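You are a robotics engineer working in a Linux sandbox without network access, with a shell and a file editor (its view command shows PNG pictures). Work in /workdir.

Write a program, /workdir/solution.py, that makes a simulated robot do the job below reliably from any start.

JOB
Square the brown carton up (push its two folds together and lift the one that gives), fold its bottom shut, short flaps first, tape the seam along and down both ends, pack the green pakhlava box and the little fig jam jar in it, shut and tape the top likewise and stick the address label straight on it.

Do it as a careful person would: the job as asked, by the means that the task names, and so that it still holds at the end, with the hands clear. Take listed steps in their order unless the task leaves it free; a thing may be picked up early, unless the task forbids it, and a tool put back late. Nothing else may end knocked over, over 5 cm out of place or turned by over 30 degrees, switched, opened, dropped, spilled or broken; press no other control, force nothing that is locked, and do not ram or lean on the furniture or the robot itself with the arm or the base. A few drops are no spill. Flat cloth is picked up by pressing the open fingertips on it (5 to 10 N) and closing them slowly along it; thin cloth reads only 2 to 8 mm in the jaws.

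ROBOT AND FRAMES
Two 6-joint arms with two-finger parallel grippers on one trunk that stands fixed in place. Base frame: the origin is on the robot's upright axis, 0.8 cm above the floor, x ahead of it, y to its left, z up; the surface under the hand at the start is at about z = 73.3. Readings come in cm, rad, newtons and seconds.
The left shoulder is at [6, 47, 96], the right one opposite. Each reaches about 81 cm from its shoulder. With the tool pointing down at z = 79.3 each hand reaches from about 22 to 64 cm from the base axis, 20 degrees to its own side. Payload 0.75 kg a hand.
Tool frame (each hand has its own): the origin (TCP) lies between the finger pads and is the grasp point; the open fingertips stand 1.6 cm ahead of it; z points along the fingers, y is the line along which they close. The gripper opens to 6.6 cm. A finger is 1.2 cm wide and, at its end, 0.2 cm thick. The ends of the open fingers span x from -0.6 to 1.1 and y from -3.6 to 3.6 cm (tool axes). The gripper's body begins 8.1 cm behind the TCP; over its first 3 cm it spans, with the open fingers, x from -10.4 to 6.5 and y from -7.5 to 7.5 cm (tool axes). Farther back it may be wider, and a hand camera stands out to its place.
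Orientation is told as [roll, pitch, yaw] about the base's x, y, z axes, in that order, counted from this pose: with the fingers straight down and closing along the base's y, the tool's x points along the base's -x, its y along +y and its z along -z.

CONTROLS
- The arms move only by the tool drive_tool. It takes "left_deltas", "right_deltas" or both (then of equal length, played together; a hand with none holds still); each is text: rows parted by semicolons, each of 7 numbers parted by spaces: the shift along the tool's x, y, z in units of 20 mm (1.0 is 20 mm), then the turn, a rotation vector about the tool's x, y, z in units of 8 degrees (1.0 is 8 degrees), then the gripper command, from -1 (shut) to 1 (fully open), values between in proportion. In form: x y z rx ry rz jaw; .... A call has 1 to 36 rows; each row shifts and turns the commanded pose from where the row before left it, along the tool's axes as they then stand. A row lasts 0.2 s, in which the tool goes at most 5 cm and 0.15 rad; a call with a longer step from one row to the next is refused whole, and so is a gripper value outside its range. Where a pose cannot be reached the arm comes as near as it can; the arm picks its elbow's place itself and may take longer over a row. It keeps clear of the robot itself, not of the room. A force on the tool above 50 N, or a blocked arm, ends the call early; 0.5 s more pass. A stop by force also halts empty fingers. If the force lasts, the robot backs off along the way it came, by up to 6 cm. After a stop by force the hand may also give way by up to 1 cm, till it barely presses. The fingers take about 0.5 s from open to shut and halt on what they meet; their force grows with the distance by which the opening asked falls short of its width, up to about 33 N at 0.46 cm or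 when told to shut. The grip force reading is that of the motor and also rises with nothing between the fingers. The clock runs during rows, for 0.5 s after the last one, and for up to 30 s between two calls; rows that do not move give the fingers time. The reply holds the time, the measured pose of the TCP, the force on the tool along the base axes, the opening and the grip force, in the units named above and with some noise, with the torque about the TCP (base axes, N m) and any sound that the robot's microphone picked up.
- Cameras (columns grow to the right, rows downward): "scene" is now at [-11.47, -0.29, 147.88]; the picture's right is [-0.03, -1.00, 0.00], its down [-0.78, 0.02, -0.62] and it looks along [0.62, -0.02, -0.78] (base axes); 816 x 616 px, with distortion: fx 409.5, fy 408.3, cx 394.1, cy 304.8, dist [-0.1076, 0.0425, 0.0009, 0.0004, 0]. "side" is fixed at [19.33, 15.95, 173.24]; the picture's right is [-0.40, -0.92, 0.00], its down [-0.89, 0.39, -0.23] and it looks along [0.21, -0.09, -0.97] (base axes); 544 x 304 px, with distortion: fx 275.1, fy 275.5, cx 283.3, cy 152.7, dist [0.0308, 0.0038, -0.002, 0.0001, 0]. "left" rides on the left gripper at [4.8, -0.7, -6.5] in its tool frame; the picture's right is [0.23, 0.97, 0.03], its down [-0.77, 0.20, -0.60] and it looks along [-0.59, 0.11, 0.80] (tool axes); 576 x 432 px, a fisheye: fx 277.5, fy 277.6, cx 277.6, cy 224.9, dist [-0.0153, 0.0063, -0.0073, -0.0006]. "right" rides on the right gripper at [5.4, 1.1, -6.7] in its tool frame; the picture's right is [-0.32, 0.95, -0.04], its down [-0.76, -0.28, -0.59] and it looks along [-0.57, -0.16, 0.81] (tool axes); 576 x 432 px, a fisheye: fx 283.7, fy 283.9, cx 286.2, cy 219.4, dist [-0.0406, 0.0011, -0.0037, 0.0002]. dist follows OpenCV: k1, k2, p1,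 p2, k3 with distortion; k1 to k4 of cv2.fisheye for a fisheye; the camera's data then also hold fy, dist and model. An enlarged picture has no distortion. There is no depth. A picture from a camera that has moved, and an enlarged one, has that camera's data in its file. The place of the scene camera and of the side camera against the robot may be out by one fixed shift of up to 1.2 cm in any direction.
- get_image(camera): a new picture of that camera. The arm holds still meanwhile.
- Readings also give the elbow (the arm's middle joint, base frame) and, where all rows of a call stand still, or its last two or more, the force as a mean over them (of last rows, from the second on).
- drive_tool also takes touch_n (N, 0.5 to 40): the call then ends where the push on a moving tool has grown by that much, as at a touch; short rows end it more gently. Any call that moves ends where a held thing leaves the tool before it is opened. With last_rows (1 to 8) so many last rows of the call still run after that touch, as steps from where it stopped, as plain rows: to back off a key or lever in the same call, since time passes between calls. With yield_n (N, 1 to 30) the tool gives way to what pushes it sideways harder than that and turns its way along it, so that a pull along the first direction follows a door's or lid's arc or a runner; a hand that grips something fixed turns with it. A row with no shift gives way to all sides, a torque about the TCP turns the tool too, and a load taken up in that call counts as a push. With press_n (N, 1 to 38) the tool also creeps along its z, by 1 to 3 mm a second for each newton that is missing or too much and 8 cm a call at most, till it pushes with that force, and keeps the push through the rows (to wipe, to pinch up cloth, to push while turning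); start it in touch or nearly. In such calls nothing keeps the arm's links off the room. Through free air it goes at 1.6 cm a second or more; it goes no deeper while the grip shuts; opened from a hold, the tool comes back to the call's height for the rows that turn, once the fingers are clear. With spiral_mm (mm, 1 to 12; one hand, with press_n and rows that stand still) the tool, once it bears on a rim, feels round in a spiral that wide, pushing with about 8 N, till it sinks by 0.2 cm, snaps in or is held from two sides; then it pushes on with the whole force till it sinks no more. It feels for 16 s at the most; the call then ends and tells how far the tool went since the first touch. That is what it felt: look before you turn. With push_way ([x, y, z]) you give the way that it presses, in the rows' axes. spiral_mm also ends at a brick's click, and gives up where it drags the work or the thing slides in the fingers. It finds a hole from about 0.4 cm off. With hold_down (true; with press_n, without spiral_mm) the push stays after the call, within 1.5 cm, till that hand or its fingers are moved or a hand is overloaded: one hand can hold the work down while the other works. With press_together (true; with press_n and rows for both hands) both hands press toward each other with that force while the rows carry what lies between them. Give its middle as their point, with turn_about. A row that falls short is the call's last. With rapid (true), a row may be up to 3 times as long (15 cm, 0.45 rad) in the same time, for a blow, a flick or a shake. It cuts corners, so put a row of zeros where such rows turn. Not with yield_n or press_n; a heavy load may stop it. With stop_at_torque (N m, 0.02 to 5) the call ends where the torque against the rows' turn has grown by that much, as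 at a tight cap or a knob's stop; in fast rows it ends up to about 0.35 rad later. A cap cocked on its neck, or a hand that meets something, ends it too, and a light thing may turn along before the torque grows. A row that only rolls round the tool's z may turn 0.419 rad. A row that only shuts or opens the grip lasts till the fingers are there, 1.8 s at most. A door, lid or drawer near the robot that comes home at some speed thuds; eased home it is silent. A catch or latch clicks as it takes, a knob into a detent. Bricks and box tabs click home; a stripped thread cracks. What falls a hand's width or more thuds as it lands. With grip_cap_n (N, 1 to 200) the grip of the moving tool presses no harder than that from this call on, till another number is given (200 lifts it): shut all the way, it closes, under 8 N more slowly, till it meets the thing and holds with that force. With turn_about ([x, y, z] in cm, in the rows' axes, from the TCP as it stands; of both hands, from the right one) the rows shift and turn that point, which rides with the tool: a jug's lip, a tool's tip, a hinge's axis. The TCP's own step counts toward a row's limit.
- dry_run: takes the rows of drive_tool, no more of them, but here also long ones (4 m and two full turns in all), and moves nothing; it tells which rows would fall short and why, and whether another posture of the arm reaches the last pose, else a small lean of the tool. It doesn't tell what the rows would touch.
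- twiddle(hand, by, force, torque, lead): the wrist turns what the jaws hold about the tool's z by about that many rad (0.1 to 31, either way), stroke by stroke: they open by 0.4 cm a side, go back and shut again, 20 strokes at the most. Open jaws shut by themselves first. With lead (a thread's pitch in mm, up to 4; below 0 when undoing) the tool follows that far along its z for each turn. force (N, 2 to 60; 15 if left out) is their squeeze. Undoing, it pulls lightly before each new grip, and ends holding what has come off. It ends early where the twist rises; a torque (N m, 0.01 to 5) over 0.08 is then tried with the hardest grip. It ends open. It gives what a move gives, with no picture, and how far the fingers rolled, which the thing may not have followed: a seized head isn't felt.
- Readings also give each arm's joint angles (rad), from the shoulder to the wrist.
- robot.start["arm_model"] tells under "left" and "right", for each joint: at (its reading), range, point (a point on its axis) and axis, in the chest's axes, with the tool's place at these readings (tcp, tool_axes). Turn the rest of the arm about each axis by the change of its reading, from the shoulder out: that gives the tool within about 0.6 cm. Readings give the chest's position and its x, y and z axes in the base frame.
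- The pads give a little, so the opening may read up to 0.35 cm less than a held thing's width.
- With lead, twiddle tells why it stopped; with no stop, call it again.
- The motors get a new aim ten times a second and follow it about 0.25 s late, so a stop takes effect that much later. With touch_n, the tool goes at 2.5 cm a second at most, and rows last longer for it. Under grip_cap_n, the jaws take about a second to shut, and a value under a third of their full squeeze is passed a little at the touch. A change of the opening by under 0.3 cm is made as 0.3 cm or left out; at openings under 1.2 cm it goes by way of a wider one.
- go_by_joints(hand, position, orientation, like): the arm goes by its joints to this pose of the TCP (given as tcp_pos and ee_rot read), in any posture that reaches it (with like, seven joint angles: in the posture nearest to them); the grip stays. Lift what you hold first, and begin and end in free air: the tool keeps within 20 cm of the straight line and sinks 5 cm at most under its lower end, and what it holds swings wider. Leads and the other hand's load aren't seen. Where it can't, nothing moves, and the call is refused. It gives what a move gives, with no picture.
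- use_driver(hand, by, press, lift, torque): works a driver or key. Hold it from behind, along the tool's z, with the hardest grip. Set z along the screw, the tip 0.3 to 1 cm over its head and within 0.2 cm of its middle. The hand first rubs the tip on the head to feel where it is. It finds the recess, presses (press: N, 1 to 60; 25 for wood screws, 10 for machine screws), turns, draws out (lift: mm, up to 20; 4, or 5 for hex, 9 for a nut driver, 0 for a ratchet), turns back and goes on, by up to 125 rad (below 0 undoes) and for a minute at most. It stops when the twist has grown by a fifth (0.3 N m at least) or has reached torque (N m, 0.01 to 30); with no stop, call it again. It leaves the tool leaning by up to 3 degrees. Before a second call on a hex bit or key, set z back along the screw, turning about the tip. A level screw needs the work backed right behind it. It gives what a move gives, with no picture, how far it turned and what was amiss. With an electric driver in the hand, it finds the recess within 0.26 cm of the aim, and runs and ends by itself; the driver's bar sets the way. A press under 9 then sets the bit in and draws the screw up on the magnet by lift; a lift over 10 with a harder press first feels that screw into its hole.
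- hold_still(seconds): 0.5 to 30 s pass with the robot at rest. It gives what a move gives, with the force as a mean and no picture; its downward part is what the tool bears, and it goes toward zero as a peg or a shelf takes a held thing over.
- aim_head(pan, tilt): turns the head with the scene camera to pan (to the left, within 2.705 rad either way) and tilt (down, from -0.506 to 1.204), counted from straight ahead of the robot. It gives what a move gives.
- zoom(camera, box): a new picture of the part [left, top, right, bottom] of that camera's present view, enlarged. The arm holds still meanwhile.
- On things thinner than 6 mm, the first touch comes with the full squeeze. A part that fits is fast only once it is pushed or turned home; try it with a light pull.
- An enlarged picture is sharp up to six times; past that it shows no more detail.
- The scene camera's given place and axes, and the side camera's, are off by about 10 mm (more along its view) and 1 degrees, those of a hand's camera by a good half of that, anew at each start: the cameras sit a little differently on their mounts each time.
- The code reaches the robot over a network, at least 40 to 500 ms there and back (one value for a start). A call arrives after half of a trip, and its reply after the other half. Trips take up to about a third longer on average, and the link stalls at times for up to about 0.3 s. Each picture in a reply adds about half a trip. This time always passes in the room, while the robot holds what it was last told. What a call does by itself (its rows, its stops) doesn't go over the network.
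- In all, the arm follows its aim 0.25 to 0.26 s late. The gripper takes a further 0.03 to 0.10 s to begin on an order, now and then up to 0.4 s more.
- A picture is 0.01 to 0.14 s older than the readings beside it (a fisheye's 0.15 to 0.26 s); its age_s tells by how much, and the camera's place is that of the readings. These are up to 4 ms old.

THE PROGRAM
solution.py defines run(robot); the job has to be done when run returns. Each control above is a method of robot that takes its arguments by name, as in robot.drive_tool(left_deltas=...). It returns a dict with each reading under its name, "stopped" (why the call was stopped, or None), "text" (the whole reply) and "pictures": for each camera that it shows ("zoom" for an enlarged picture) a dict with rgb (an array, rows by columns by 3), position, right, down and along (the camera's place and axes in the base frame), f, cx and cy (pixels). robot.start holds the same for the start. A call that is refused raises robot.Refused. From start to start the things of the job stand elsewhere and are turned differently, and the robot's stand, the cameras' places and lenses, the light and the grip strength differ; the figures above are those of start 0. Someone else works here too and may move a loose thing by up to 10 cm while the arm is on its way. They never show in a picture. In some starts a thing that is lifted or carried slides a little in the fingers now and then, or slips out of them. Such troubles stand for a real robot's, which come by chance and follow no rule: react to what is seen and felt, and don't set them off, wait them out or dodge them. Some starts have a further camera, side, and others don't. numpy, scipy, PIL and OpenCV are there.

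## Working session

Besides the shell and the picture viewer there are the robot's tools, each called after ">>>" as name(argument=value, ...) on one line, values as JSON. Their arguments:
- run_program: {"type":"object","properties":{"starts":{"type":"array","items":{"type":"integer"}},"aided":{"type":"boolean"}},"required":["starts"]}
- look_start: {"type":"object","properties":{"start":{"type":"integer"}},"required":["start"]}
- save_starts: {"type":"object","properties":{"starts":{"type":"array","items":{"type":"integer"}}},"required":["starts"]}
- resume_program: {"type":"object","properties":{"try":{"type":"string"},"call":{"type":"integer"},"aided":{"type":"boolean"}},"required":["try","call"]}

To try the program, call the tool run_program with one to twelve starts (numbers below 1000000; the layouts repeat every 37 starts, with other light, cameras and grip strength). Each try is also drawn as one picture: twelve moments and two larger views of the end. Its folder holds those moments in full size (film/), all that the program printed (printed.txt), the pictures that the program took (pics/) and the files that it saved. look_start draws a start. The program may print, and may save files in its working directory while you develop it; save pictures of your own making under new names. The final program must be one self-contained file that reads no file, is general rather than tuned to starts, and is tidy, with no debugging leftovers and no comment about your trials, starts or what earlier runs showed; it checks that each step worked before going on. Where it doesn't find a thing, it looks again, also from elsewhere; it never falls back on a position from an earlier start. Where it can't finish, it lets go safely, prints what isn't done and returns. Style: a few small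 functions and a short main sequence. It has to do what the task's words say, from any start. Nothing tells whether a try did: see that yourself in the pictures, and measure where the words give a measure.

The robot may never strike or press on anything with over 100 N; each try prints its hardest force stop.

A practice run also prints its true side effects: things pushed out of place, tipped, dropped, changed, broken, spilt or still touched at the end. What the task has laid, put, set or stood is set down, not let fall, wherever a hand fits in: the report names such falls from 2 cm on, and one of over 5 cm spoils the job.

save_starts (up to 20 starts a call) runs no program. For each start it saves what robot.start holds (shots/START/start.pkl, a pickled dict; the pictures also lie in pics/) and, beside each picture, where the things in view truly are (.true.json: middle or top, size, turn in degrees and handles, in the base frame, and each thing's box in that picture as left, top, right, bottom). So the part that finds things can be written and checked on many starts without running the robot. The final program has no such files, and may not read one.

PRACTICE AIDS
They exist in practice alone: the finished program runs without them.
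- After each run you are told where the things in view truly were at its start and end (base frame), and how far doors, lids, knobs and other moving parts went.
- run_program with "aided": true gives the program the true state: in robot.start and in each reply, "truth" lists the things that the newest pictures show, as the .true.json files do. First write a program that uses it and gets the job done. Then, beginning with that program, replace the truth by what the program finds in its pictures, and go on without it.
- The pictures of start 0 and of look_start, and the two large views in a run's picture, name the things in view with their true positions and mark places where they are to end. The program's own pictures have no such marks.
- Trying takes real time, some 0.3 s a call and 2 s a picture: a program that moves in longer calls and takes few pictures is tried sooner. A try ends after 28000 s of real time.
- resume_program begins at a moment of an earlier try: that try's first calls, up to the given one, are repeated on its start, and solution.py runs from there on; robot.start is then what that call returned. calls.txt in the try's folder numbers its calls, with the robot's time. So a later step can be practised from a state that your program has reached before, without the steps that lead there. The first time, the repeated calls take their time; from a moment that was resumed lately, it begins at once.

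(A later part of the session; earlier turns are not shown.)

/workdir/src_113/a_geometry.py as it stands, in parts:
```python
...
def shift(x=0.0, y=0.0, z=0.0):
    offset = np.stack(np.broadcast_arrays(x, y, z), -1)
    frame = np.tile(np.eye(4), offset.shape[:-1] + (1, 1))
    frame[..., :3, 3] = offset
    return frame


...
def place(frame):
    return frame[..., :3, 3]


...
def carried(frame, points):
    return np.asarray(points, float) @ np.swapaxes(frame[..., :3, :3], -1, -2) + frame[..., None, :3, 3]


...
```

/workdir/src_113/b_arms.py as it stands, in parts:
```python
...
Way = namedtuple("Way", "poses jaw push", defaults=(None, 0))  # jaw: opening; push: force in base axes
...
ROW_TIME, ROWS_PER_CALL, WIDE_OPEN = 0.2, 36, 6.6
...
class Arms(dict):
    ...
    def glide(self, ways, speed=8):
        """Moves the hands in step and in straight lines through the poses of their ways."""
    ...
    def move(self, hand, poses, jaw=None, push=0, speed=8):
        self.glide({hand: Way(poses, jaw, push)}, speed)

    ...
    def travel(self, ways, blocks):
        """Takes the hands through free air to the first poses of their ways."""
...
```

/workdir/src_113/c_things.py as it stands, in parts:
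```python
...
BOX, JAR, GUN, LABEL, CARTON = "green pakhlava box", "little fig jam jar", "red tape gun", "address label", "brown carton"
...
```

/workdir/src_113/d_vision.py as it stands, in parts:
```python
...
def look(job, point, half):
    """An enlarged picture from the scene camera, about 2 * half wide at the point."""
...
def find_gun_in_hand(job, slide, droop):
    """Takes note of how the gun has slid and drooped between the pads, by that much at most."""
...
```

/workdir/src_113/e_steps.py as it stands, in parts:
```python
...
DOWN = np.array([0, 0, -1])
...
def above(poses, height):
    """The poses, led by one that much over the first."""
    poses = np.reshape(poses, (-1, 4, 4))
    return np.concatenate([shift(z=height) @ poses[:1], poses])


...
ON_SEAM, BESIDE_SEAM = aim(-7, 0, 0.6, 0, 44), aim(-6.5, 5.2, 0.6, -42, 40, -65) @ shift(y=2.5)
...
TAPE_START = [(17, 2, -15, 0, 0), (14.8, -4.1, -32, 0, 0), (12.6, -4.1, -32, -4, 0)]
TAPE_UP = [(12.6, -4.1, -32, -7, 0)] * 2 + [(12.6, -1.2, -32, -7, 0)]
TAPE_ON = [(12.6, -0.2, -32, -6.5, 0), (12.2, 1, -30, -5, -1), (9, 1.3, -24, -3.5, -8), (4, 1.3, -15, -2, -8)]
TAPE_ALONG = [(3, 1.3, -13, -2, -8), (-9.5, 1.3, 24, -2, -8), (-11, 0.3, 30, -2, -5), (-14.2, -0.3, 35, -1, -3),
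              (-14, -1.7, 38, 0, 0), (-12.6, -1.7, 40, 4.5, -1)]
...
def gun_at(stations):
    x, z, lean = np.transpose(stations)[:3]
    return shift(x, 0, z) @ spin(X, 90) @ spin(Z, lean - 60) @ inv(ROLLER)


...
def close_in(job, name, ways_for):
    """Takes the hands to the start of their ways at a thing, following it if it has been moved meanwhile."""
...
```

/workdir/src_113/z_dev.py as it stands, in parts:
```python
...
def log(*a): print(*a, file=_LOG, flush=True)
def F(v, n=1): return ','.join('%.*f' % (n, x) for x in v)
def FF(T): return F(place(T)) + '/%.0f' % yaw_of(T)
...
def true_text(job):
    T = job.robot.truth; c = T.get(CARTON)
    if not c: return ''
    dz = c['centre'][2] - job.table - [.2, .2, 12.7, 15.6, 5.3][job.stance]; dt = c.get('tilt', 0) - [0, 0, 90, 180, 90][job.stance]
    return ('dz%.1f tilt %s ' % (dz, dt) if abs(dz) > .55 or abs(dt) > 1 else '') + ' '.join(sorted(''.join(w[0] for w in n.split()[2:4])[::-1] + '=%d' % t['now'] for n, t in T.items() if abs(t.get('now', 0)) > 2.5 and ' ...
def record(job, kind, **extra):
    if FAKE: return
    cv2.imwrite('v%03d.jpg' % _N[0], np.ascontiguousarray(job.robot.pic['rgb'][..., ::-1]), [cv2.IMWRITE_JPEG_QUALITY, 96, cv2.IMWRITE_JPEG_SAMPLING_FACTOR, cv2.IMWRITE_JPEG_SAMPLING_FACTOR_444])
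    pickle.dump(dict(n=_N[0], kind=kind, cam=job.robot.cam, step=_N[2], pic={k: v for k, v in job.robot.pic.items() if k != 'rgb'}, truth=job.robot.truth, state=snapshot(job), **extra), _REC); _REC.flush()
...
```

```bash
cd /workdir && cat src/z_dev.py && cat build.py && cat src/c_things.py
```

```text
# ======================= DEV HOOK =======================
import pickle, traceback, time
np.set_printoptions(precision=1, suppress=True, linewidth=200)
_LOG = open('log.txt', 'w'); _REC = open('rec.pkl', 'wb'); _N = [CALL0, 0.0, '']
NAMES = 'ready survey aside room square t1 bshort bfar bnear blong btape t2 t3 slide spread box jar back tshort tfar tnear tlong ttape label lay press'.split()
def log(*a): print(*a, file=_LOG, flush=True)
def F(v, n=1): return ','.join('%.*f' % (n, x) for x in v)
def FF(T): return F(place(T)) + '/%.0f' % yaw_of(T)
class Spy:
    def __init__(s, r): s.r = r; s.start = r.start; s.Refused = r.Refused; s.truth = {}
    def __getattr__(s, name):
        def f(**k):
            r = getattr(s.r, name)(**k); _N[0] += 1; _N[1] = r.get('clock', _N[1]); s.last = r
            if r.get('pictures') and name == 'zoom': s.truth = {t['name']: t for t in r.get('truth', [])}; s.pic = r['pictures']['zoom']; s.cam = k['camera']
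            return r
        return f
_call = Arms.call
def call(self, control, **k):
    try: _call(self, control, **k)
    finally:
        r = self.robot.last
        who = [f for f in traceback.extract_stack() if f.name not in ('call', 'spy', 'play', 'glide', 'move', 'run', '<lambda>', 'wait', 'attempt', 'sweep')][-1]
        hs = [h for h in HANDS if h + '_deltas' in k or k.get('hand') == h]
        extra = [l for l in r['text'].split('\n') if not l.startswith(('clock', 'left_', 'right_', 'left joints', 'right joints', 'chest', 'head', 'stops so'))]
        log('  .', _N[0], '%s:%d' % (who.name, who.lineno), *['%s e=%s r%.0f F=%s w%.1f' % (h[0], F(place(self[h].at - self[h].pose)), norm(difference(self[h].at, self[h].pose)[3:]), F(r.get(h + '_ft_force', []), 0), self[h].opening) for h in hs], *([] if FAKE else extra))
        a = self[RIGHT]
        if who.name == 'roll': log('    roller', F(place(inv(JOB.rim) @ a.at @ a.nose)), 'q', F(a.measured, 0))
        if who.name == 'open_to': log('    chord', '%.2f' % norm(place(a.at @ shift(y=-a.opening / 2) - self[LEFT].at @ shift(-0.5))))
        if _N[2] in OPT.get('trace', '').split(','):
            look_at(JOB, CARTON); record(JOB, 'trace')
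            if CARTON in JOB.robot.truth: log('     ', _N[0], FF(inv(JOB.carton) @ true_carton(JOB)), true_text(JOB))
Arms.call = call
def true_carton(job):
    T = job.robot.truth; c = T.get(CARTON)
    if not c: return None
    st = job.stance; yaw = wrap(c['yaw'] + 70, 180) - 70
    th = [t['now'] for n, t in T.items() if n.endswith(('left wall', 'right wall'))] + [180 - t['now'] for n, t in T.items() if n.endswith('back wall')] + [88]
    return spot(*c['centre'][:2], job.table, yaw) @ shift(7.5 * cos(th[0]), {2: 7.7, 4: -7.7}.get(st, 0))
def true_text(job):
    T = job.robot.truth; c = T.get(CARTON)
    if not c: return ''
    dz = c['centre'][2] - job.table - [.2, .2, 12.7, 15.6, 5.3][job.stance]; dt = c.get('tilt', 0) - [0, 0, 90, 180, 90][job.stance]
    return ('dz%.1f tilt %s ' % (dz, dt) if abs(dz) > .55 or abs(dt) > 1 else '') + ' '.join(sorted(''.join(w[0] for w in n.split()[2:4])[::-1] + '=%d' % t['now'] for n, t in T.items() if abs(t.get('now', 0)) > 2.5 and 'back wall' not in n))
def record(job, kind, **extra):
    if FAKE: return
    cv2.imwrite('v%03d.jpg' % _N[0], np.ascontiguousarray(job.robot.pic['rgb'][..., ::-1]), [cv2.IMWRITE_JPEG_QUALITY, 96, cv2.IMWRITE_JPEG_SAMPLING_FACTOR, cv2.IMWRITE_JPEG_SAMPLING_FACTOR_444])
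    pickle.dump(dict(n=_N[0], kind=kind, cam=job.robot.cam, step=_N[2], pic={k: v for k, v in job.robot.pic.items() if k != 'rgb'}, truth=job.robot.truth, state=snapshot(job), **extra), _REC); _REC.flush()
def plain(v):
    if isinstance(v, Block): return ('B', v.frame, v.size)
    if isinstance(v, Load): return ('L', [plain(x) for x in v])
    if isinstance(v, dict): return {k: plain(x) for k, x in v.items() if k != 'rgb'}
    if isinstance(v, list): return [plain(x) for x in v]
    return v
def rich(v):
    if isinstance(v, tuple) and len(v) == 2 and isinstance(v[0], str): return Load(*rich(v[1]))
    if isinstance(v, tuple) and len(v) == 3 and isinstance(v[0], str): return Block(*v[1:])
    if isinstance(v, dict): return {k: rich(x) for k, x in v.items()}
    if isinstance(v, list): return [rich(x) for x in v]
    return v
def snapshot(job): return plain(dict(job={k: v for k, v in vars(job).items() if k not in ('robot', 'arms')}, arms={h: vars(a) for h, a in job.arms.items()}))
def wrapped(name, after):
    inner = globals()[name]
    def f(*a):
        out = inner(*a)
        try: after(out, *a)
        except Exception as e: log('hook error', name, repr(e))
        return out
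    globals()[name] = f
def _located(out, job, picture, model):
    q, f, v = out; record(job, model.name, frame=picture.frame, grey=picture.grey, result=out); t = job.robot.truth.get(model.name)
    T = None if not t else true_carton(job) if model.name == CARTON else spot(*t['centre'], t['yaw'])
    log(' ', _N[0], 'SEE', model.name.split()[-1], job.robot.cam[0], 'q%.2f' % q, FF(f), 'd', FF(inv(model.frame) @ f), 'v', F(v[:1] if model.name == CARTON else v * 100, 0), *(['err', F(place(f - T)[:2]) + '/%.1f' % wrap(yaw_of(f) - yaw_of(T), 180), true_text(job) if model.name == CARTON else ''] if t else []))
wrapped('locate', _located)
def _gun(out, job, *_):
    a = job.arms[RIGHT]; record(job, 'held ' + GUN); t = job.robot.truth.get(GUN); log('  gun: grip', F(place(a.load.grip)), 'dip %.0f' % atan(-a.load.grip[2, 2], a.load.grip[0, 2]), 'true', t and F(carried(inv(a.at @ inv(a.load.grip)), [t['centre']])[0] - (0, 0, 2.9)))
wrapped('find_gun_in_hand', _gun)
def _tape(out, picture, xs, zs):
    c = [np.log(np.median(colours_at(picture, xs, y + np.linspace(-0.8, 0.8, 9), zs), 0) + 4) for y in (-4.8, 0, 4.8)]; d = c[1] - (c[0] + c[2]) / 2
    if np.size(xs) == 1 and zs[1] > -2: record(JOB, 'tape', frame=JOB.rim @ picture.frame)
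    log('  TAPE %.0f' % np.mean(xs), '%.2f' % (d @ (2, -1, 0)), F(d * 100, 0), out)
wrapped('shows_tape', _tape)
def _packed(out, job, name): record(job, 'packed ' + name); log('  PACKED', out)
wrapped('is_packed', _packed)
wrapped('feeder_is_bare', lambda out, job: (record(job, 'bare'), log('  BARE', _N[0], out)))
wrapped('calibrate', lambda out, job: log('CAL cam', F(difference(job.mount, np.eye(4)), 2), *[F(a.zeros, 2) for a in job.arms.values()]))
wrapped('choose_spots', lambda out, job: log('  work', FF(job.work_spot), 'pack', FF(job.pack_spot), 'edge', FF(job.edge), 'table %.2f' % job.table, *[F(job.things[n].size) for n in (BOX, JAR)]))
wrapped('roomiest', lambda i, *rooms: log('  rooms', traceback.extract_stack()[-3].name, i, F(np.array(rooms)[:, i])))
wrapped('best_fit', lambda out, signs, shape, spans: spans == [4, 4, 30] and log('  LABEL', F(out), '%.2f' % np.average(signs, weights=shape(*out))))
_back = back_off
def back_off(job):
    import sys
    log('RETRY', sys.exc_info()[1]); _back(job)
if FAKE:
    def find(job, name, leeway=0):
        look_at(job, name)
        if name == CARTON:
            if _N[2] == 'survey': job.carton = true_carton(job)
            return job.carton
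        if _N[2] == 'survey':
            t = job.robot.truth[name]; job.things[name] = Block(spot(*t['centre'][:2], job.table + 7.5 * (name == LABEL), t['yaw']), np.array(t['size']) * ((.83, .83, 1) if name == JAR else 1))
        return job.things[name].frame
    def find_table(job): look(job, (45, 0, 74), 9); job.table = job.robot.truth[CARTON]['foot_top_z'][0]; job.edge = spot(np.clip(place(true_carton(job))[0] - 13, 21, 31.5), -5, job.table, 0)
    def see_fingertips(picture, arm, reach): return [(t, project(picture, place(arm.at @ shift(*t)))) for t in np.array([(0, 3, 0), (0, -3, 0)])]
    def touch_down(job, hand, pose, height): job.arms.move(hand, pose)
    def find_gun_in_hand(job, *_): job.arms[RIGHT].load = job.arms[RIGHT].load._replace(grip=aim(-2.9, -1.75, 1, 0, 41, 180))
    def confirm_flaps(job, which, angle): job.upper_flaps[which] = angle
    def find_gun_on_edge(job): return None
    def is_packed(job, name): job.park(); return True
    def is_spread(job): job.park(); return True
    find_stance = check_label = shows_tape = feeder_is_bare = lambda *a: True
def run(robot):
    global JOB
    spy = Spy(robot)
    if RESUME: spy.start = spy.hold_still(seconds=0.5)
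    JOB = job = Job(spy); first = 0
    if RESUME:
        s = rich(pickle.loads(RESUME)); vars(job).update(s['job']); first = NAMES.index(FROM)
        job.lens['rgb'] = np.zeros((616, 816, 3), np.uint8)
        for h in HANDS: vars(job.arms[h]).update(s['arms'][h]); job.arms[h].read(spy.start)
    try:
        for name, (_, *step) in list(zip(NAMES, STEPS, strict=True))[first:]:
            _N[2] = name; log('STEP', name, _N[0], 't=%.0f' % _N[1]); pickle.dump((_N[0], snapshot(job)), open('at_%s.pkl' % name, 'wb'))
            if name == UNTIL: break
            attempt(job, *step)
        log('DONE', _N[0], 't=%.0f' % _N[1])
    except Exception as e:
        log('FAILED', _N[2], repr(e), [(f.name, f.lineno) for f in traceback.extract_tb(e.__traceback__)[1:]])
        if isinstance(e, Trouble): give_up(job)
    if not FAKE and job.carton is not None:
        look_at(job, CARTON); record(job, 'end')
"""build.py [final] | [fake] [until=STEP] [from=RUN:STEP]"""
import sys,glob,pickle
a=dict((x.split('=')+[''])[:2] for x in sys.argv[1:])
src=''.join(open(f).read() for f in sorted(glob.glob('/workdir/src/[a-y]_*.py')))
if 'final' not in a:
    res,frm,n=None,None,0
    if 'from' in a:
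        run,frm=a['from'].split(':'); d=glob.glob(f'/workdir/runs/{run}*')[0]; n,s=pickle.load(open(f'{d}/at_{frm}.pkl','rb')); res=pickle.dumps(s); print('resume',d.split('/')[-1],'call',n)
    src+=f"\nFAKE={'fake' in a}; UNTIL={a.get('until')!r}; FROM={frm!r}; CALL0={n}; OPT={a!r}\nRESUME={res!r}\n"+open('/workdir/src/z_dev.py').read()+(open('/workdir/'+a['x']).read() if 'x' in a else '')
open('/tmp/fake_solution.py' if 'fake' in a else '/workdir/solution.py','w').write(src)
# ------------------------------------------------------------------ the things of the job

BOX, JAR, GUN, LABEL, CARTON = "green pakhlava box", "little fig jam jar", "red tape gun", "address label", "brown carton"
SIZES = {BOX: (12, 5.5, 3.35), JAR: (4.5, 4.5, 5), GUN: (30.7, 12.5, 5.8), LABEL: (7.6, 11.4, 0)}  # the jar's is its lid's width
LONG, SHORT, WALL, FLAP, CARD = 22, 15, 10.1, 7.7, 0.4  # the carton's inner sizes
END, SIDE, FOLD = LONG / 2 + CARD, SHORT / 2 + CARD, (LONG + SHORT) / 2
BOTTOM_NEAR, BOTTOM_UP, TOP_NEAR, TOP_UP = range(1, 5)  # the carton's stances, a quarter turn apart
MIDDLE_HEIGHT = {BOTTOM_NEAR: SIDE, BOTTOM_UP: WALL / 2 + FLAP + 0.1, TOP_NEAR: SIDE, TOP_UP: WALL / 2 + 0.2}
BOTTOM, TOP = range(2)
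SHORT_FLAPS, LONG_FLAPS = slice(0, 2), slice(2, 4)  # of an end's left, right, far and near flap
ROLLER = shift(14.15, -5.05, 2.9)  # in the frame of the gun as it lies, x from its handle forward
GUN_PARTS = [Block(shift(-8.9, -1.75), (13, 2.4, 4.7)), Block(shift(3.55, 0.65), (11, 7.5, 5.8)),
             Block(shift(3.55, 0.65), (7.5, 11, 5.8)), Block(shift(12, -3.5), (7, 6, 5.8))]
GUN_BALLS = np.array([(-13.5, -1.75, 2.9, 2.2), (-9.5, -1.75, 2.9, 2.2), (13.5, -4.3, 2.9, 2.9)]
                     + [(3.55 + 3 * cos(angle), 0.65 + 3 * sin(angle), 2.9, 2.9) for angle in range(0, 360, 60)])
# The red handle and hub, then the roll and the roller with the blade.
GUN_OUTLINE = [corners((12.7, 1.9, 3.2)) + (-8.95, -1.8, 1.3), drum(3.7, 5.3, 5.4) + (3.55, 0.65, 0),
               drum(5.5, 0.5, 5.3) + (3.55, 0.65, 0), np.vstack([drum(1.2, 0.5, 5.3) + (14.15, -5.05, 0), drum(0.1, 0.5, 5.3) + (12.5, -2.7, 0)])]
GUN_PLATE = [(-4, -3.6, 0), (-4, 2.1, 0), (6.6, 2, 0), (14.6, -5.1, 0), (13.9, -6.1, 0)]
GUN_ON_EDGE = shift(z=4.4) @ spin(Y, -6.5) @ spin(X, 90)  # from the line on the table over which its plate then stands
FEEDER = Block(shift(0, 2.6, -7.5), (12, 11.8, 7.5))  # in the frame of the label
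FEEDER_OUTLINE = corners((11.7, 10.8, 7.5)) + (0, 3, -7.5)


def carton_parts(stance, angle, flaps):
    """The corners of the carton's body and of each flap, from the table under its middle; angle is that between its walls."""
    lean, depth = SHORT / 2 * cos(angle), SHORT / 2 * sin(angle)
    middle = shift(z=depth + CARD if stance % 2 else MIDDLE_HEIGHT[stance]) @ spin(X, -90 * stance)
    walls = middle @ spot([-LONG / 2, LONG / 2, -lean, lean], [0, 0, depth, -depth], 0, [270 - angle, 90 - angle, 90, -90])
    sheets = np.array([corners((CARD, width, 1)) + (CARD / 2, 0, 0) for width in (SHORT, SHORT, LONG, LONG)])
    parts = [np.vstack(carried(walls, (sheets - (0, 0, 0.5)) * (1, 1, WALL)))]
    for end, angles in ((-1, flaps[BOTTOM, [0, 1, 3, 2]]), (1, flaps[TOP])):
        hinges = walls @ shift(z=end * (WALL / 2 - np.array([CARD, CARD, 0, 0]))) @ spin(Y, -end * angles)
        parts += list(carried(hinges, sheets * (1, 0.96, end * FLAP)))
    return parts


class Job:
    """The robot and all that is known of the work."""

    def __init__(self, robot):
        self.robot, self.arms = robot, Arms(robot)
        self.table = 74  # to within a cm or two, until it is measured
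        self.grey = self.edge = None  # the table's colour and near edge
        self.lens, self.mount = None, np.eye(4)  # the scene camera, and its true place against the stated one
        self.things, self.limits = {}, []
        self.carton, self.stance, self.angle, self.flaps = None, BOTTOM_NEAR, 2, np.zeros((2, 4))
        self.work_spot = self.pack_spot = self.gun_home = None
        self.failures = 0  # of the present step

    @property
    def rim(self):
        """The carton's frame at the upper edge of its walls."""
        return self.carton @ shift(z=MIDDLE_HEIGHT[self.stance] + WALL / 2)

    @property
    def flat(self):
        """The frame that the lying carton would have if it sank flat."""
        return self.carton @ shift(SHORT / 2 * (1 - cos(self.angle)))

    @property
    def upper_end(self):
        return TOP if self.stance == TOP_UP else BOTTOM

    @property
    def upper_flaps(self):
        return self.flaps[self.upper_end]

    def blocks(self, *names):
        found = []
        for name in names:
            if name == CARTON and self.carton is not None:
                extent = abs(np.vstack(carton_parts(self.stance, self.angle, self.flaps))).max(0)
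                found.append(Block(self.carton, extent * (2, 2, 1)))
            elif name in self.things:
                thing = self.things[name]
                parts = {GUN: GUN_PARTS, LABEL: [FEEDER, Block(shift(), thing.size)]}.get(name, [Block(shift(), thing.size)])
                found += [Block(thing.frame @ part.frame, part.size) for part in parts]
        return found

    def travel(self, ways):
        room = [Block(shift(), (300, 300, self.table)), PLATFORM, *BODY, *self.limits]
        self.arms.travel(ways, room + self.blocks(CARTON, *self.things))

    def park(self, *hands):
        self.travel({hand: Way(aim(42, 34 * SIDES[hand] - 4, self.table + 32, -20 * SIDES[hand], 45)) for hand in hands or HANDS})
```

```bash
cd /workdir && cat src/b_arms.py
```

```text
# ------------------------------------------------------------------ moving the arms

Way = namedtuple("Way", "poses jaw push", defaults=(None, 0))  # jaw: opening; push: force in base axes
Load = namedtuple("Load", "name thing grip mass balls nose", defaults=[np.eye(4)])  # grip, nose: in the thing's frame
NO_LOAD = Load(None, None, np.eye(4), 0, np.empty((0, 4)))
ROW_TIME, ROWS_PER_CALL, WIDE_OPEN = 0.2, 36, 6.6


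class Arm:
    """One arm: what it was last told, and how to tell it more."""

    def __init__(self, hand, reply):
        self.hand, self.load = hand, NO_LOAD
        self.zeros = np.zeros(6)  # what the joints' readings are out by
        self.read(reply)
        self.jaw = self.opening
        self.start_anew()

    def read(self, reply):
        self.measured = np.degrees(np.delete(reply[f"{self.hand}_joint angles"], 2)) * JOINT_SIGNS[self.hand] + self.zeros
        self.at = links(self.hand, self.measured)[2]
        self.opening, self.force = reply[f"{self.hand}_gripper_width"], reply[f"{self.hand}_ft_force"]

    @property
    def nose(self):
        """Where the hand, or what it holds, meets the work; in the hand's frame."""
        return inv(self.load.grip) @ self.load.nose

    def tcp(self, joints):
        """The pose that the robot reads at these joint angles."""
        return links(self.hand, joints - self.zeros)[2] @ TIPS_TO_TCP

    def start_anew(self, lead=0):
        self.pose, self.joints, self.lead, self.sent = self.at, self.measured, lead, self.tcp(self.measured + lead)
        self.push, self.trend, self.adrift = np.zeros(3), np.zeros(6), True

    def balls(self, joints, jaw):
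        _, wrist, tips = links(self.hand, joints)
        forearm = np.array([(0, 0, -depth, 4) for depth in range(5, 31, 5)])
        return np.concatenate([balls_at(tips, hand_balls(jaw)), balls_at(wrist, forearm),
                               balls_at(tips @ inv(self.load.grip), self.load.balls)], -2)

    def follow(self, pose, before):
        """Joint angles within a stride of those before. Where these can't give the pose, the hand leans about its nose."""
        lowest = LOWEST + np.array([0, 0, 20, 0, 0, 0]) * self.load.mass  # a loaded arm should not stretch
        weights, joints = np.array([1, 1, 1, 0.07, 0.07, 0.07]), np.clip(before, lowest, HIGHEST)
        bounds = np.clip([joints - STRIDE, joints + STRIDE], lowest, HIGHEST)
        for _ in range(3):
            now, slopes = jacobian(self.hand, joints, self.nose)
            terms = np.vstack([slopes * weights[:, None], 0.003 * np.eye(6)])
            wanted = np.concatenate([difference(pose @ self.nose, now) * weights, 0.003 * (before - joints)])
            joints = joints + lsq_linear(terms, wanted, bounds - joints, "bvls").x
        return joints

    def row(self, joints, jaw, push):
        """The row that leads to these joint angles, allowing for sag, friction and the wanted push."""
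        self.trend, before = np.clip(self.trend + (joints - self.joints) / 0.17, -1, 1), self.joints + self.lead
        self.joints, self.jaw, self.push = joints, jaw, push
        self.pose, slopes = links(self.hand, joints)[2], jacobian(self.hand, joints, self.nose)[1]
        weight = weight_torques(self.hand, joints, self.load.mass)
        lead = weight * SAG + self.trend * (FRICTION + abs(weight) * LOAD_FRICTION)
        lead += np.degrees(push @ slopes[:3]) / 100 / STIFFNESS
        self.lead = lead + past_straight_wrist(before - self.zeros, joints + lead - self.zeros)
        step = difference(inv(self.sent) @ self.tcp(joints + self.lead), np.eye(4))
        step = np.round(step / max(1, norm(step[:3]) / 4.9, norm(step[3:]) / 8.5), 3)
        self.sent = self.sent @ moved(np.eye(4), step)
        return " ".join(f"{value:.6f}" for value in (*step[:3] / 2, *step[3:] / 8, np.clip(2 * jaw / WIDE_OPEN - 1, -1, 1)))

    def posture_for(self, poses):
        """Joint angles for the first of the poses from which the others are followed best."""
        between = [moved(a, part * difference(b, a)) for a, b in zip(poses, poses[1:]) for part in np.arange(0, 1, 0.2)]
        both, room = postures(self.hand, np.array([*between, poses[-1]]))
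        turning = abs(np.diff(both, axis=1)).sum((1, 2)) + abs(both[:, 0] - self.joints).sum(1) / 2
        joints = both[np.argmin(turning + abs(both[:, 0, [3, 5]]).sum(1) - 400 * np.minimum(room, 0).mean(1)), 0]
        for _ in range(3):
            joints = self.follow(poses[0], joints)
        return joints

    def route(self, goal, jaw, blocks, other):
        """A path of joint angles to the goal, straight or by one waypoint, clear of blocks and the other arm."""
        spread = np.linspace(0, 1, 300)[:, None] ** 0.5 * [25, 25, 25, 50, 40, 50]
        vias = (self.joints + goal) / 2 + np.random.default_rng(0).normal(size=spread.shape) * spread
        best = None
        for batch in np.split(np.clip(vias, LOWEST, HIGHEST), [1, 60, 120, 180, 240]):
            paths = np.concatenate([np.linspace(self.joints, batch, 16)[:-1], np.linspace(batch, goal, 16)])
            balls = self.balls(paths, jaw)
            gaps = np.minimum(clearance(balls, blocks), gap_between(balls, other))
            gone, left = (norm(balls - balls[end], axis=-1).max(-1) for end in (0, -1))
            wanted = np.minimum(3, np.minimum(gaps[0] + gone / 8, gaps[-1] + left / 8) - 0.5)
            lack = np.maximum(wanted - gaps, 0).max(0)
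            costs = 300 * lack + norm(np.diff(balls, axis=0), axis=-1).max(-1).sum(0)
            pick = costs.argmin()
            if best is None or costs[pick] < best[0]:
                best = costs[pick], lack[pick], paths[:, pick]
            if best[1] < 0.1:
                break
        if best[1] > 2:
            raise Trouble(f"the {self.hand} arm finds no free way")
        return best[2]

    def paced(self, path):
        """The path at one set of joint angles for each row."""
        poses = links(self.hand, path)[2]
        steps = difference(poses[1:], poses[:-1])
        rows = np.max([abs(np.diff(path, axis=0)).max(1) / STRIDE, norm(steps[:, :3], axis=1) / 4,
                       norm(steps[:, 3:], axis=1) / 7.5], 0) * (1.4 if self.load.name else 1)
        clock = np.cumsum([0, *rows])
        ticks = np.linspace(0, clock[-1], int(clock[-1]) + 2)[1:]
        return np.column_stack([np.interp(ticks, clock, joint) for joint in path.T])


def gap_between(balls, others):
    a, b = balls[..., :, None, :], others[..., None, :, :]
    return (norm(a[..., :3] - b[..., :3], axis=-1) - a[..., 3] - b[..., 3]).min((-1, -2))


def padded(values, length):
    return [values[min(i, len(values) - 1)] for i in range(length)]


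class Arms(dict):
    """Both arms, by hand."""

    def __init__(self, robot):
        super().__init__({hand: Arm(hand, robot.start) for hand in HANDS})
        self.robot, self.report = robot, ""

    def call(self, control, **arguments):
        reply = getattr(self.robot, control)(**arguments)
        self.report = reply["text"]
        halted = reply["stopped"] or "out of reach" in self.report
        for arm in self.values():
            arm.read(reply)
            if halted:
                arm.start_anew(0 if reply["stopped"] else arm.lead)
        if halted:
            raise Trouble(reply["stopped"]) if reply["stopped"] else OutOfReach("a pose was out of reach")

    def play(self, tracks, **options):
        length = max(map(len, tracks.values()))
        for first in range(0, length, ROWS_PER_CALL):
            rows = {f"{hand}_deltas": ";".join(self[hand].row(*state) for state in padded(track, length)[first:][:ROWS_PER_CALL])
                    for hand, track in tracks.items()}
            self.call("drive_tool", **rows, **options)

    def spaced(self, ways, speed):
        """For each row along the ways, each hand's pose, opening and push."""
        stops = {}
        for hand, way in ways.items():
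            arm, poses = self[hand], np.reshape(way.poses, (-1, 4, 4))
            jaws = np.broadcast_to(arm.jaw if way.jaw is None else way.jaw, len(poses))
            stops[hand] = [(arm.pose, arm.jaw, arm.push), *zip(poses, jaws, np.broadcast_to(way.push, (len(poses), 3)))]
        length = max(map(len, stops.values()))
        for i in range(length - 1):
            legs = {hand: padded(stops[hand], length)[i:i + 2] for hand in ways}
            steps = {hand: difference(end[0], begin[0]) for hand, (begin, end) in legs.items()}
            seconds = max(max(norm(step[:3]) / speed, norm(step[3:]) / min(5 * speed, 34)) for step in steps.values())
            for part in np.linspace(0, 1, int(seconds / ROW_TIME) + 2)[1:]:
                yield {hand: (moved(begin[0], part * steps[hand]), *(a + part * (b - a) for a, b in zip(begin[1:], end[1:])))
                       for hand, (begin, end) in legs.items()}

    def glide(self, ways, speed=8):
        """Moves the hands in step and in straight lines through the poses of their ways."""
        joints = {hand: self[hand].follow(self[hand].pose, self[hand].measured) for hand in ways}
        tracks = {hand: [] for hand in ways}
        for goals in self.spaced(ways, speed):
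            for _ in range(20):
                before = dict(joints)
                for hand, (pose, jaw, push) in goals.items():
                    joints[hand] = self[hand].follow(pose, before[hand])
                    tracks[hand].append((joints[hand], jaw, push))
                if all(abs(joints[hand] - before[hand]).max() < STRIDE - 0.01 for hand in ways):
                    break
            for hand in ways:
                if norm(place((links(hand, joints[hand])[2] - goals[hand][0]) @ self[hand].nose)) > 1:
                    raise OutOfReach(f"the work is out of the {hand} hand's reach")
        self.play(tracks)

    def move(self, hand, poses, jaw=None, push=0, speed=8):
        self.glide({hand: Way(poses, jaw, push)}, speed)

    def insist(self, ways):
        """Goes pose by pose against a resistance, each time aiming farther by what was missing."""
        leads = {hand: place(self[hand].pose - self[hand].at) for hand in ways}
        for i in range(max(len(way.poses) for way in ways.values())):
            goals = {hand: way.poses[min(i, len(way.poses) - 1)] for hand, way in ways.items()}
            self.glide({hand: Way(shift(*leads[hand]) @ goals[hand]) for hand in ways}, speed=5)
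            for hand in ways:
                lead = leads[hand] + place(goals[hand] - self[hand].at)
                leads[hand] = lead / max(1, norm(lead) / 4)

    def travel(self, ways, blocks):
        """Takes the hands through free air to the first poses of their ways."""
        standing = {hand: arm.balls(arm.joints, arm.jaw) for hand, arm in self.items()}
        tracks = {}
        for hand, way in ways.items():
            arm, other = self[hand], RIGHT if hand == LEFT else LEFT
            jaw = arm.jaw if way.jaw is None else way.jaw
            goal = arm.posture_for(np.reshape(way.poses, (-1, 4, 4)))
            path = arm.paced(arm.route(goal, max(jaw, arm.jaw), blocks, standing[other]))
            tracks[hand] = [(joints, width, np.zeros(3)) for joints, width in zip(path, np.linspace(arm.jaw, jaw, len(path) + 1)[1:])]
            standing[hand] = arm.balls(goal, jaw)
        length = max(map(len, tracks.values()))
        sweeps = [self[hand].balls(np.array([state[0] for state in padded(track, length)]), WIDE_OPEN) for hand, track in tracks.items()]
        together = len(sweeps) == 1 or gap_between(*sweeps).min() > 2
        for group in [tracks] if together else [dict([item]) for item in tracks.items()]:
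            self.sweep(group)
        for hand in ways:
            if self[hand].adrift or abs(self[hand].measured - self[hand].joints).max() > 60 or norm(place(self[hand].pose - self[hand].at)) > 1:
                self.settle(self[hand])

    def sweep(self, tracks):
        """Plays tracks through free air. Rows may fail where a wrist is straight; that place is passed by the joints."""
        try:
            self.play(tracks)
        except OutOfReach:
            hand, track = max(tracks.items(), key=lambda item: len(item[1]))
            reached = norm(difference(links(hand, np.array([state[0] for state in track]))[2], self[hand].at), axis=1).argmin()
            tracks = {hand: track[reached + 2:] or track[-1:] for hand, track in tracks.items()}
            for hand, track in tracks.items():
                self[hand].row(*track[0])
                self.settle(self[hand])
            self.play(tracks)

    def settle(self, arm):
        """In free air: gives the robot the arm's pose and posture outright, for the rows to count from."""
        arm.sent, arm.lead, arm.adrift = arm.tcp(arm.joints), 0, False
        angles = Rotation.from_matrix((arm.sent @ spin(Y, 180))[:3, :3]).as_euler("xyz")
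        self.call("go_by_joints", hand=arm.hand, position=place(arm.sent).tolist(), orientation=angles.tolist(),
                  like=np.insert(np.radians(arm.joints) * JOINT_SIGNS[arm.hand], 2, 0).tolist())
        self.move(arm.hand, arm.pose)

    def grip(self, hand, jaw, force=200):
        """Opens or shuts the fingers and returns the opening that they come to."""
        arm = self[hand]
        self.play({hand: [(arm.joints, jaw, arm.push)] * 3}, grip_cap_n=force)
        return arm.opening

    def wait(self, seconds):
        self.call("hold_still", seconds=seconds)


6:- Gun lies on its plate, yaw varies -40..70; handle ~13x2.2x3.5, roll dia 11, roller at far end
7-- Commanded pose persists between calls; an out-of-reach row re-bases it (desync!). After touch stop: cmd lies on row's line as far as tool got. touch_n falsely triggers on friction reversal.
8-- Joint friction: +-1cm hysteresis in z, ~5N/cm stiffness in z (20 N/cm w/ stuck tip). picture replies have no readings. roll joint limit +-2.967
9-- Gripper: triangular fingers, big bracket on tool -x (10.4cm, ~12cm behind TCP), small cam on +x.
--
15:- GUN frame (truth centre=bbox centre, x along handle to roller, y left, z up as it lies; mid-height 2.9 over table): handle x -15.35..-2.5,y=-1.75,w 2.2,h 3.5; roll c(4.3,.75) R5.5; roller c(14.15,-5.05) r1.2 len 5.2; blade teeth ~(12.5,-2.7). Designed pose: "up"=gun bearing 150deg (roll 11.4 straight above roller), travel "forward"=bearing -120; blade 2.6 above roller centre on the trailing tangent. tool z = forward x up. Grip from above at gun(-4.8,-1.75), tool=G@frame(-Z,Y) holds fine (droops 9deg total) (dev/e4.py)
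16-- robot platform: x<~18, z<~83.3. leaflet foot ~ 30cm beyond carton centre.
17-- right hand alone on top fold keeps lying tube at 91. Wrist singular when tool || forearm (~45-55deg down along bearing): flip=1 (pitch<0) for flatter tools; use joint-space paths (Bot.jpath)
18-- run 015: flap crease is stiffer than carton's table friction (carton slides; flap 7deg->1). After 60 s at 90 tube springs to 42. Hand can't get low on near side (platform).
19:- PLAN idea: square (fold push) -> 3-point two-hand squeeze on short walls (left closed = pivot, right open rolls) -> stand upright bottom up at ~(36,-8), u bearing ~-62 -> fold flaps symmetric -> left holds, right tapes with horizontal hand (forward=-u) -> 180 flip by same squeeze -> pack -> same for top -> label
20-- dev/fake.py START = offline reach check of solution.py (run it before run_program)
21:- runs 018/019: gun roller pressed+drawn on FLAT carton lays no tape (lean 0,35,-25) -> test on a shut seam. Grip holds gun fine under 25N press.
22-- run 020: short flap 48 -> springs to 23. short flap edge collides w/ long flaps (25deg flap holds lying tube at 75). lightly held lying carton spins when flap pushed.
23-- run 021: fingertip squeeze on short walls 2.8cm from acute corners does NOT hold square (tips slide, mu<~0.55). NEW plan: pre-fold short flaps while lying (one hand presses on top), then 3-point squeeze
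24-- run 022 (dev/e10.py): hand pressing 12N on top of lying tube holds square, other folds short flap. flaps keep ~48% of fold (59->27,71->34,100->50). released tube stays 87.
--
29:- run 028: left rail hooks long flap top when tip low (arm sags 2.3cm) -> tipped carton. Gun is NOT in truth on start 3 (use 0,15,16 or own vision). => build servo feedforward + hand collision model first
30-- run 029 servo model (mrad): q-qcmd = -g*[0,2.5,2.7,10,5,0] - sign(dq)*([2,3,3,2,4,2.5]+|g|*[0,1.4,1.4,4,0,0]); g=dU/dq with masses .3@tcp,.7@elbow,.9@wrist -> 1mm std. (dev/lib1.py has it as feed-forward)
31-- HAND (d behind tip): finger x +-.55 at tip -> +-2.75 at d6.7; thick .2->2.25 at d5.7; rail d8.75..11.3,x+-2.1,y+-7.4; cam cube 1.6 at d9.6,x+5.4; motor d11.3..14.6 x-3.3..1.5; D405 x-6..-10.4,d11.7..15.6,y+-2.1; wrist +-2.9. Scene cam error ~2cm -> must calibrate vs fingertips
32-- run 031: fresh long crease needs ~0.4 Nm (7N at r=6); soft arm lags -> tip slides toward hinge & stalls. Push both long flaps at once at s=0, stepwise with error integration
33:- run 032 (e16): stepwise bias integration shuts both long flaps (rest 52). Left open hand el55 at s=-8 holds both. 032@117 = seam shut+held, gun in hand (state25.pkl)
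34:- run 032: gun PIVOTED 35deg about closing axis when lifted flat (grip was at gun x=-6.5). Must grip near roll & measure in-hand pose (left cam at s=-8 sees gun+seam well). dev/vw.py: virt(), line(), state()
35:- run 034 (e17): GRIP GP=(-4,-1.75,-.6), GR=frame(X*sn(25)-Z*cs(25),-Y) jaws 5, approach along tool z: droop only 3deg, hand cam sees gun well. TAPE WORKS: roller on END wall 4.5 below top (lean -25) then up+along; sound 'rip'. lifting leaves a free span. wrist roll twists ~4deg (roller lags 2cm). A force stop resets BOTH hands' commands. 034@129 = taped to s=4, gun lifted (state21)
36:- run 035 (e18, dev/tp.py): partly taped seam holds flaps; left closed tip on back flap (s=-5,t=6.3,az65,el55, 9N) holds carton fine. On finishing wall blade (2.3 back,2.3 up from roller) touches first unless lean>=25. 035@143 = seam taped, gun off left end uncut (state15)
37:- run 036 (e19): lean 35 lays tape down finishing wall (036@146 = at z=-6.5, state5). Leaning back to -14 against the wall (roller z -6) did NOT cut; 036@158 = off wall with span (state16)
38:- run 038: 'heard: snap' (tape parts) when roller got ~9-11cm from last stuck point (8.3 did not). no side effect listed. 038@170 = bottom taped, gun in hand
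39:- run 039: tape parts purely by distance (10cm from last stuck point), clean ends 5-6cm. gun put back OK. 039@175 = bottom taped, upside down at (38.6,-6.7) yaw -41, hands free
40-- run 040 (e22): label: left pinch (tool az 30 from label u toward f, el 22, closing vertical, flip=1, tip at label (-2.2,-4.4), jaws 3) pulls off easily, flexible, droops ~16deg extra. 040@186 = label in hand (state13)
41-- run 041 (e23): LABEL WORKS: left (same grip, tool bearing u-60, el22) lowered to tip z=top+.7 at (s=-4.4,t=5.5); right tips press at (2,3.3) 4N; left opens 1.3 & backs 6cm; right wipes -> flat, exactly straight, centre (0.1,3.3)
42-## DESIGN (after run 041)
--
45:- carton/label/feeder/gun sizes constant. carton near edge often AT table edge (x 21..31) -> W must be >=14.5 from edge. start 10: jar 1.5cm from box. scene f 350..450
46-- flip idea: closing axis y(psi) perp to u, tool z = (down 25 dir) projected perp to y; psi 180->0
47-- runs 042-044: 3-pt squeeze 7N does NOT lift (tips slide), 12N lifts; left hand bracket-down at yaw>=-45 meets robot body. each squeeze turned carton +4deg
48-- run 045: 3-pt squeeze 15N acted as 2-pt pivot (carton swung 66deg by gravity, roll not followed). => use 2 closed tips as pivot + gravity for each 90deg tumble (P near side & low)
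--
58:## PLAN: lying: prefold right short flap only -> T1 -> fold_pair(short, waiting hand = stop on wall) -> B-hold+pinch far -> fold_pair(long) -> hold -> tape -> 2 tumbles -> flare -> pack -> same -> label. scene cam only; tilt trick for box/jar grasp; go_by_joints for travel; W chosen by reach+clearance
59-## REAL PROGRAM: src/a_geometry,b_arms,c_vision,d_steps (+z_dev hook) ; ./build.sh
60:- reach window for work spot: x 37..44, y -8..-18, yaw -50..-62 (long-flap tips at s=-6, gun grip dip 72). packing needs push along -u by ~6. near long flap also pinched by left (stop on wall too weak)
61-- tools: python3 build.py [until=STEP] [from=RUN:STEP] [x=dev/xN.py] ; ./fk.sh [starts] offline check ; ed.py sub()/fun() ; dev/ds.py dataset helpers (recs,pic,rectify,show). runs in a call go in PARALLEL (fast)
62-- run 054: squaring at dip 67/66 w/o dwell stalls at 2.5deg. Theory: opens iff F*(8.92*th - sum c*e) > k*(th-2deg), e = contact offset from hinge (left hinge z .4, right .92); needs tip-corner contact, F>=18, dwell (damped). flaps all inset .35. start 6 camera off ~4cm/2deg
63-- run 055 sweep: squaring opens with closed jaws, right dip 50 hovering touch+0.1, left dip 70, 18N. table right edge >=56cm from flat centre
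--
```

```bash
cd /workdir && cat > dev/x115.py <<'EOF'

def lay_tape(job):
    def peek():
        p = place(arm.at @ arm.nose); look(job, p, 14); record(job, 'peek')
        T = job.robot.truth; t = T.get(GUN)
        log('     peek', _N[0], t and F(carried(inv(arm.at @ inv(arm.load.grip)), [t['centre']])[0] - (0, 0, 2.9)), t and {k: v for k, v in t.items() if k in ('yaw', 'tilt', 'centre', 'handles')}, 'read', FF(arm.at @ inv(arm.load.grip)), true_text(job))
    def roll(stations, speed=4):
        push = np.array(stations)[:, 3:] @ seam[:3, [X, Z]].T
        arms.glide({RIGHT: Way(seam @ gun_at(stations) @ arm.load.grip, push=push),
                    LEFT: Way([arms[LEFT].pose] * len(push), push=18 * DOWN - push * (0.5, 0.5, 0))}, speed)
        peek()
        return place(inv(seam) @ arm.at @ arm.nose)[[X, Z]] - stations[-1][:2]
    def to_seam(_):
        return {RIGHT: Way(job.rim @ gun_at(TAPE_START + TAPE_ON + TAPE_ALONG) @ arm.load.grip),
                LEFT: Way(job.rim @ above(ON_SEAM, 7), WIDE_OPEN)}
    arms, arm, snaps = job.arms, job.arms[RIGHT], []
    close_in(job, CARTON, to_seam)
    for slide, droop in ((0, 50), (2.5, 20)):
        find_gun_in_hand(job, slide, droop)
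        job.travel(to_seam(job.carton))
    arms.move(LEFT, job.rim @ above(ON_SEAM, 6), push=np.outer([0, 18], DOWN), speed=6)
    seam = job.rim
    seam = seam @ shift(0.7 * roll(TAPE_START, 3)[0])
    roll(TAPE_UP, 3)
    for st in TAPE_ON[:3] + [(6.5, 1.3, -20, -3, -8), TAPE_ON[3]]:
        roll([st])
    raise KeyError('stop')
EOF
python3 build.py from=114_start76:ttape x=dev/x115.py
```

```text
resume 114_start76 call 336
```

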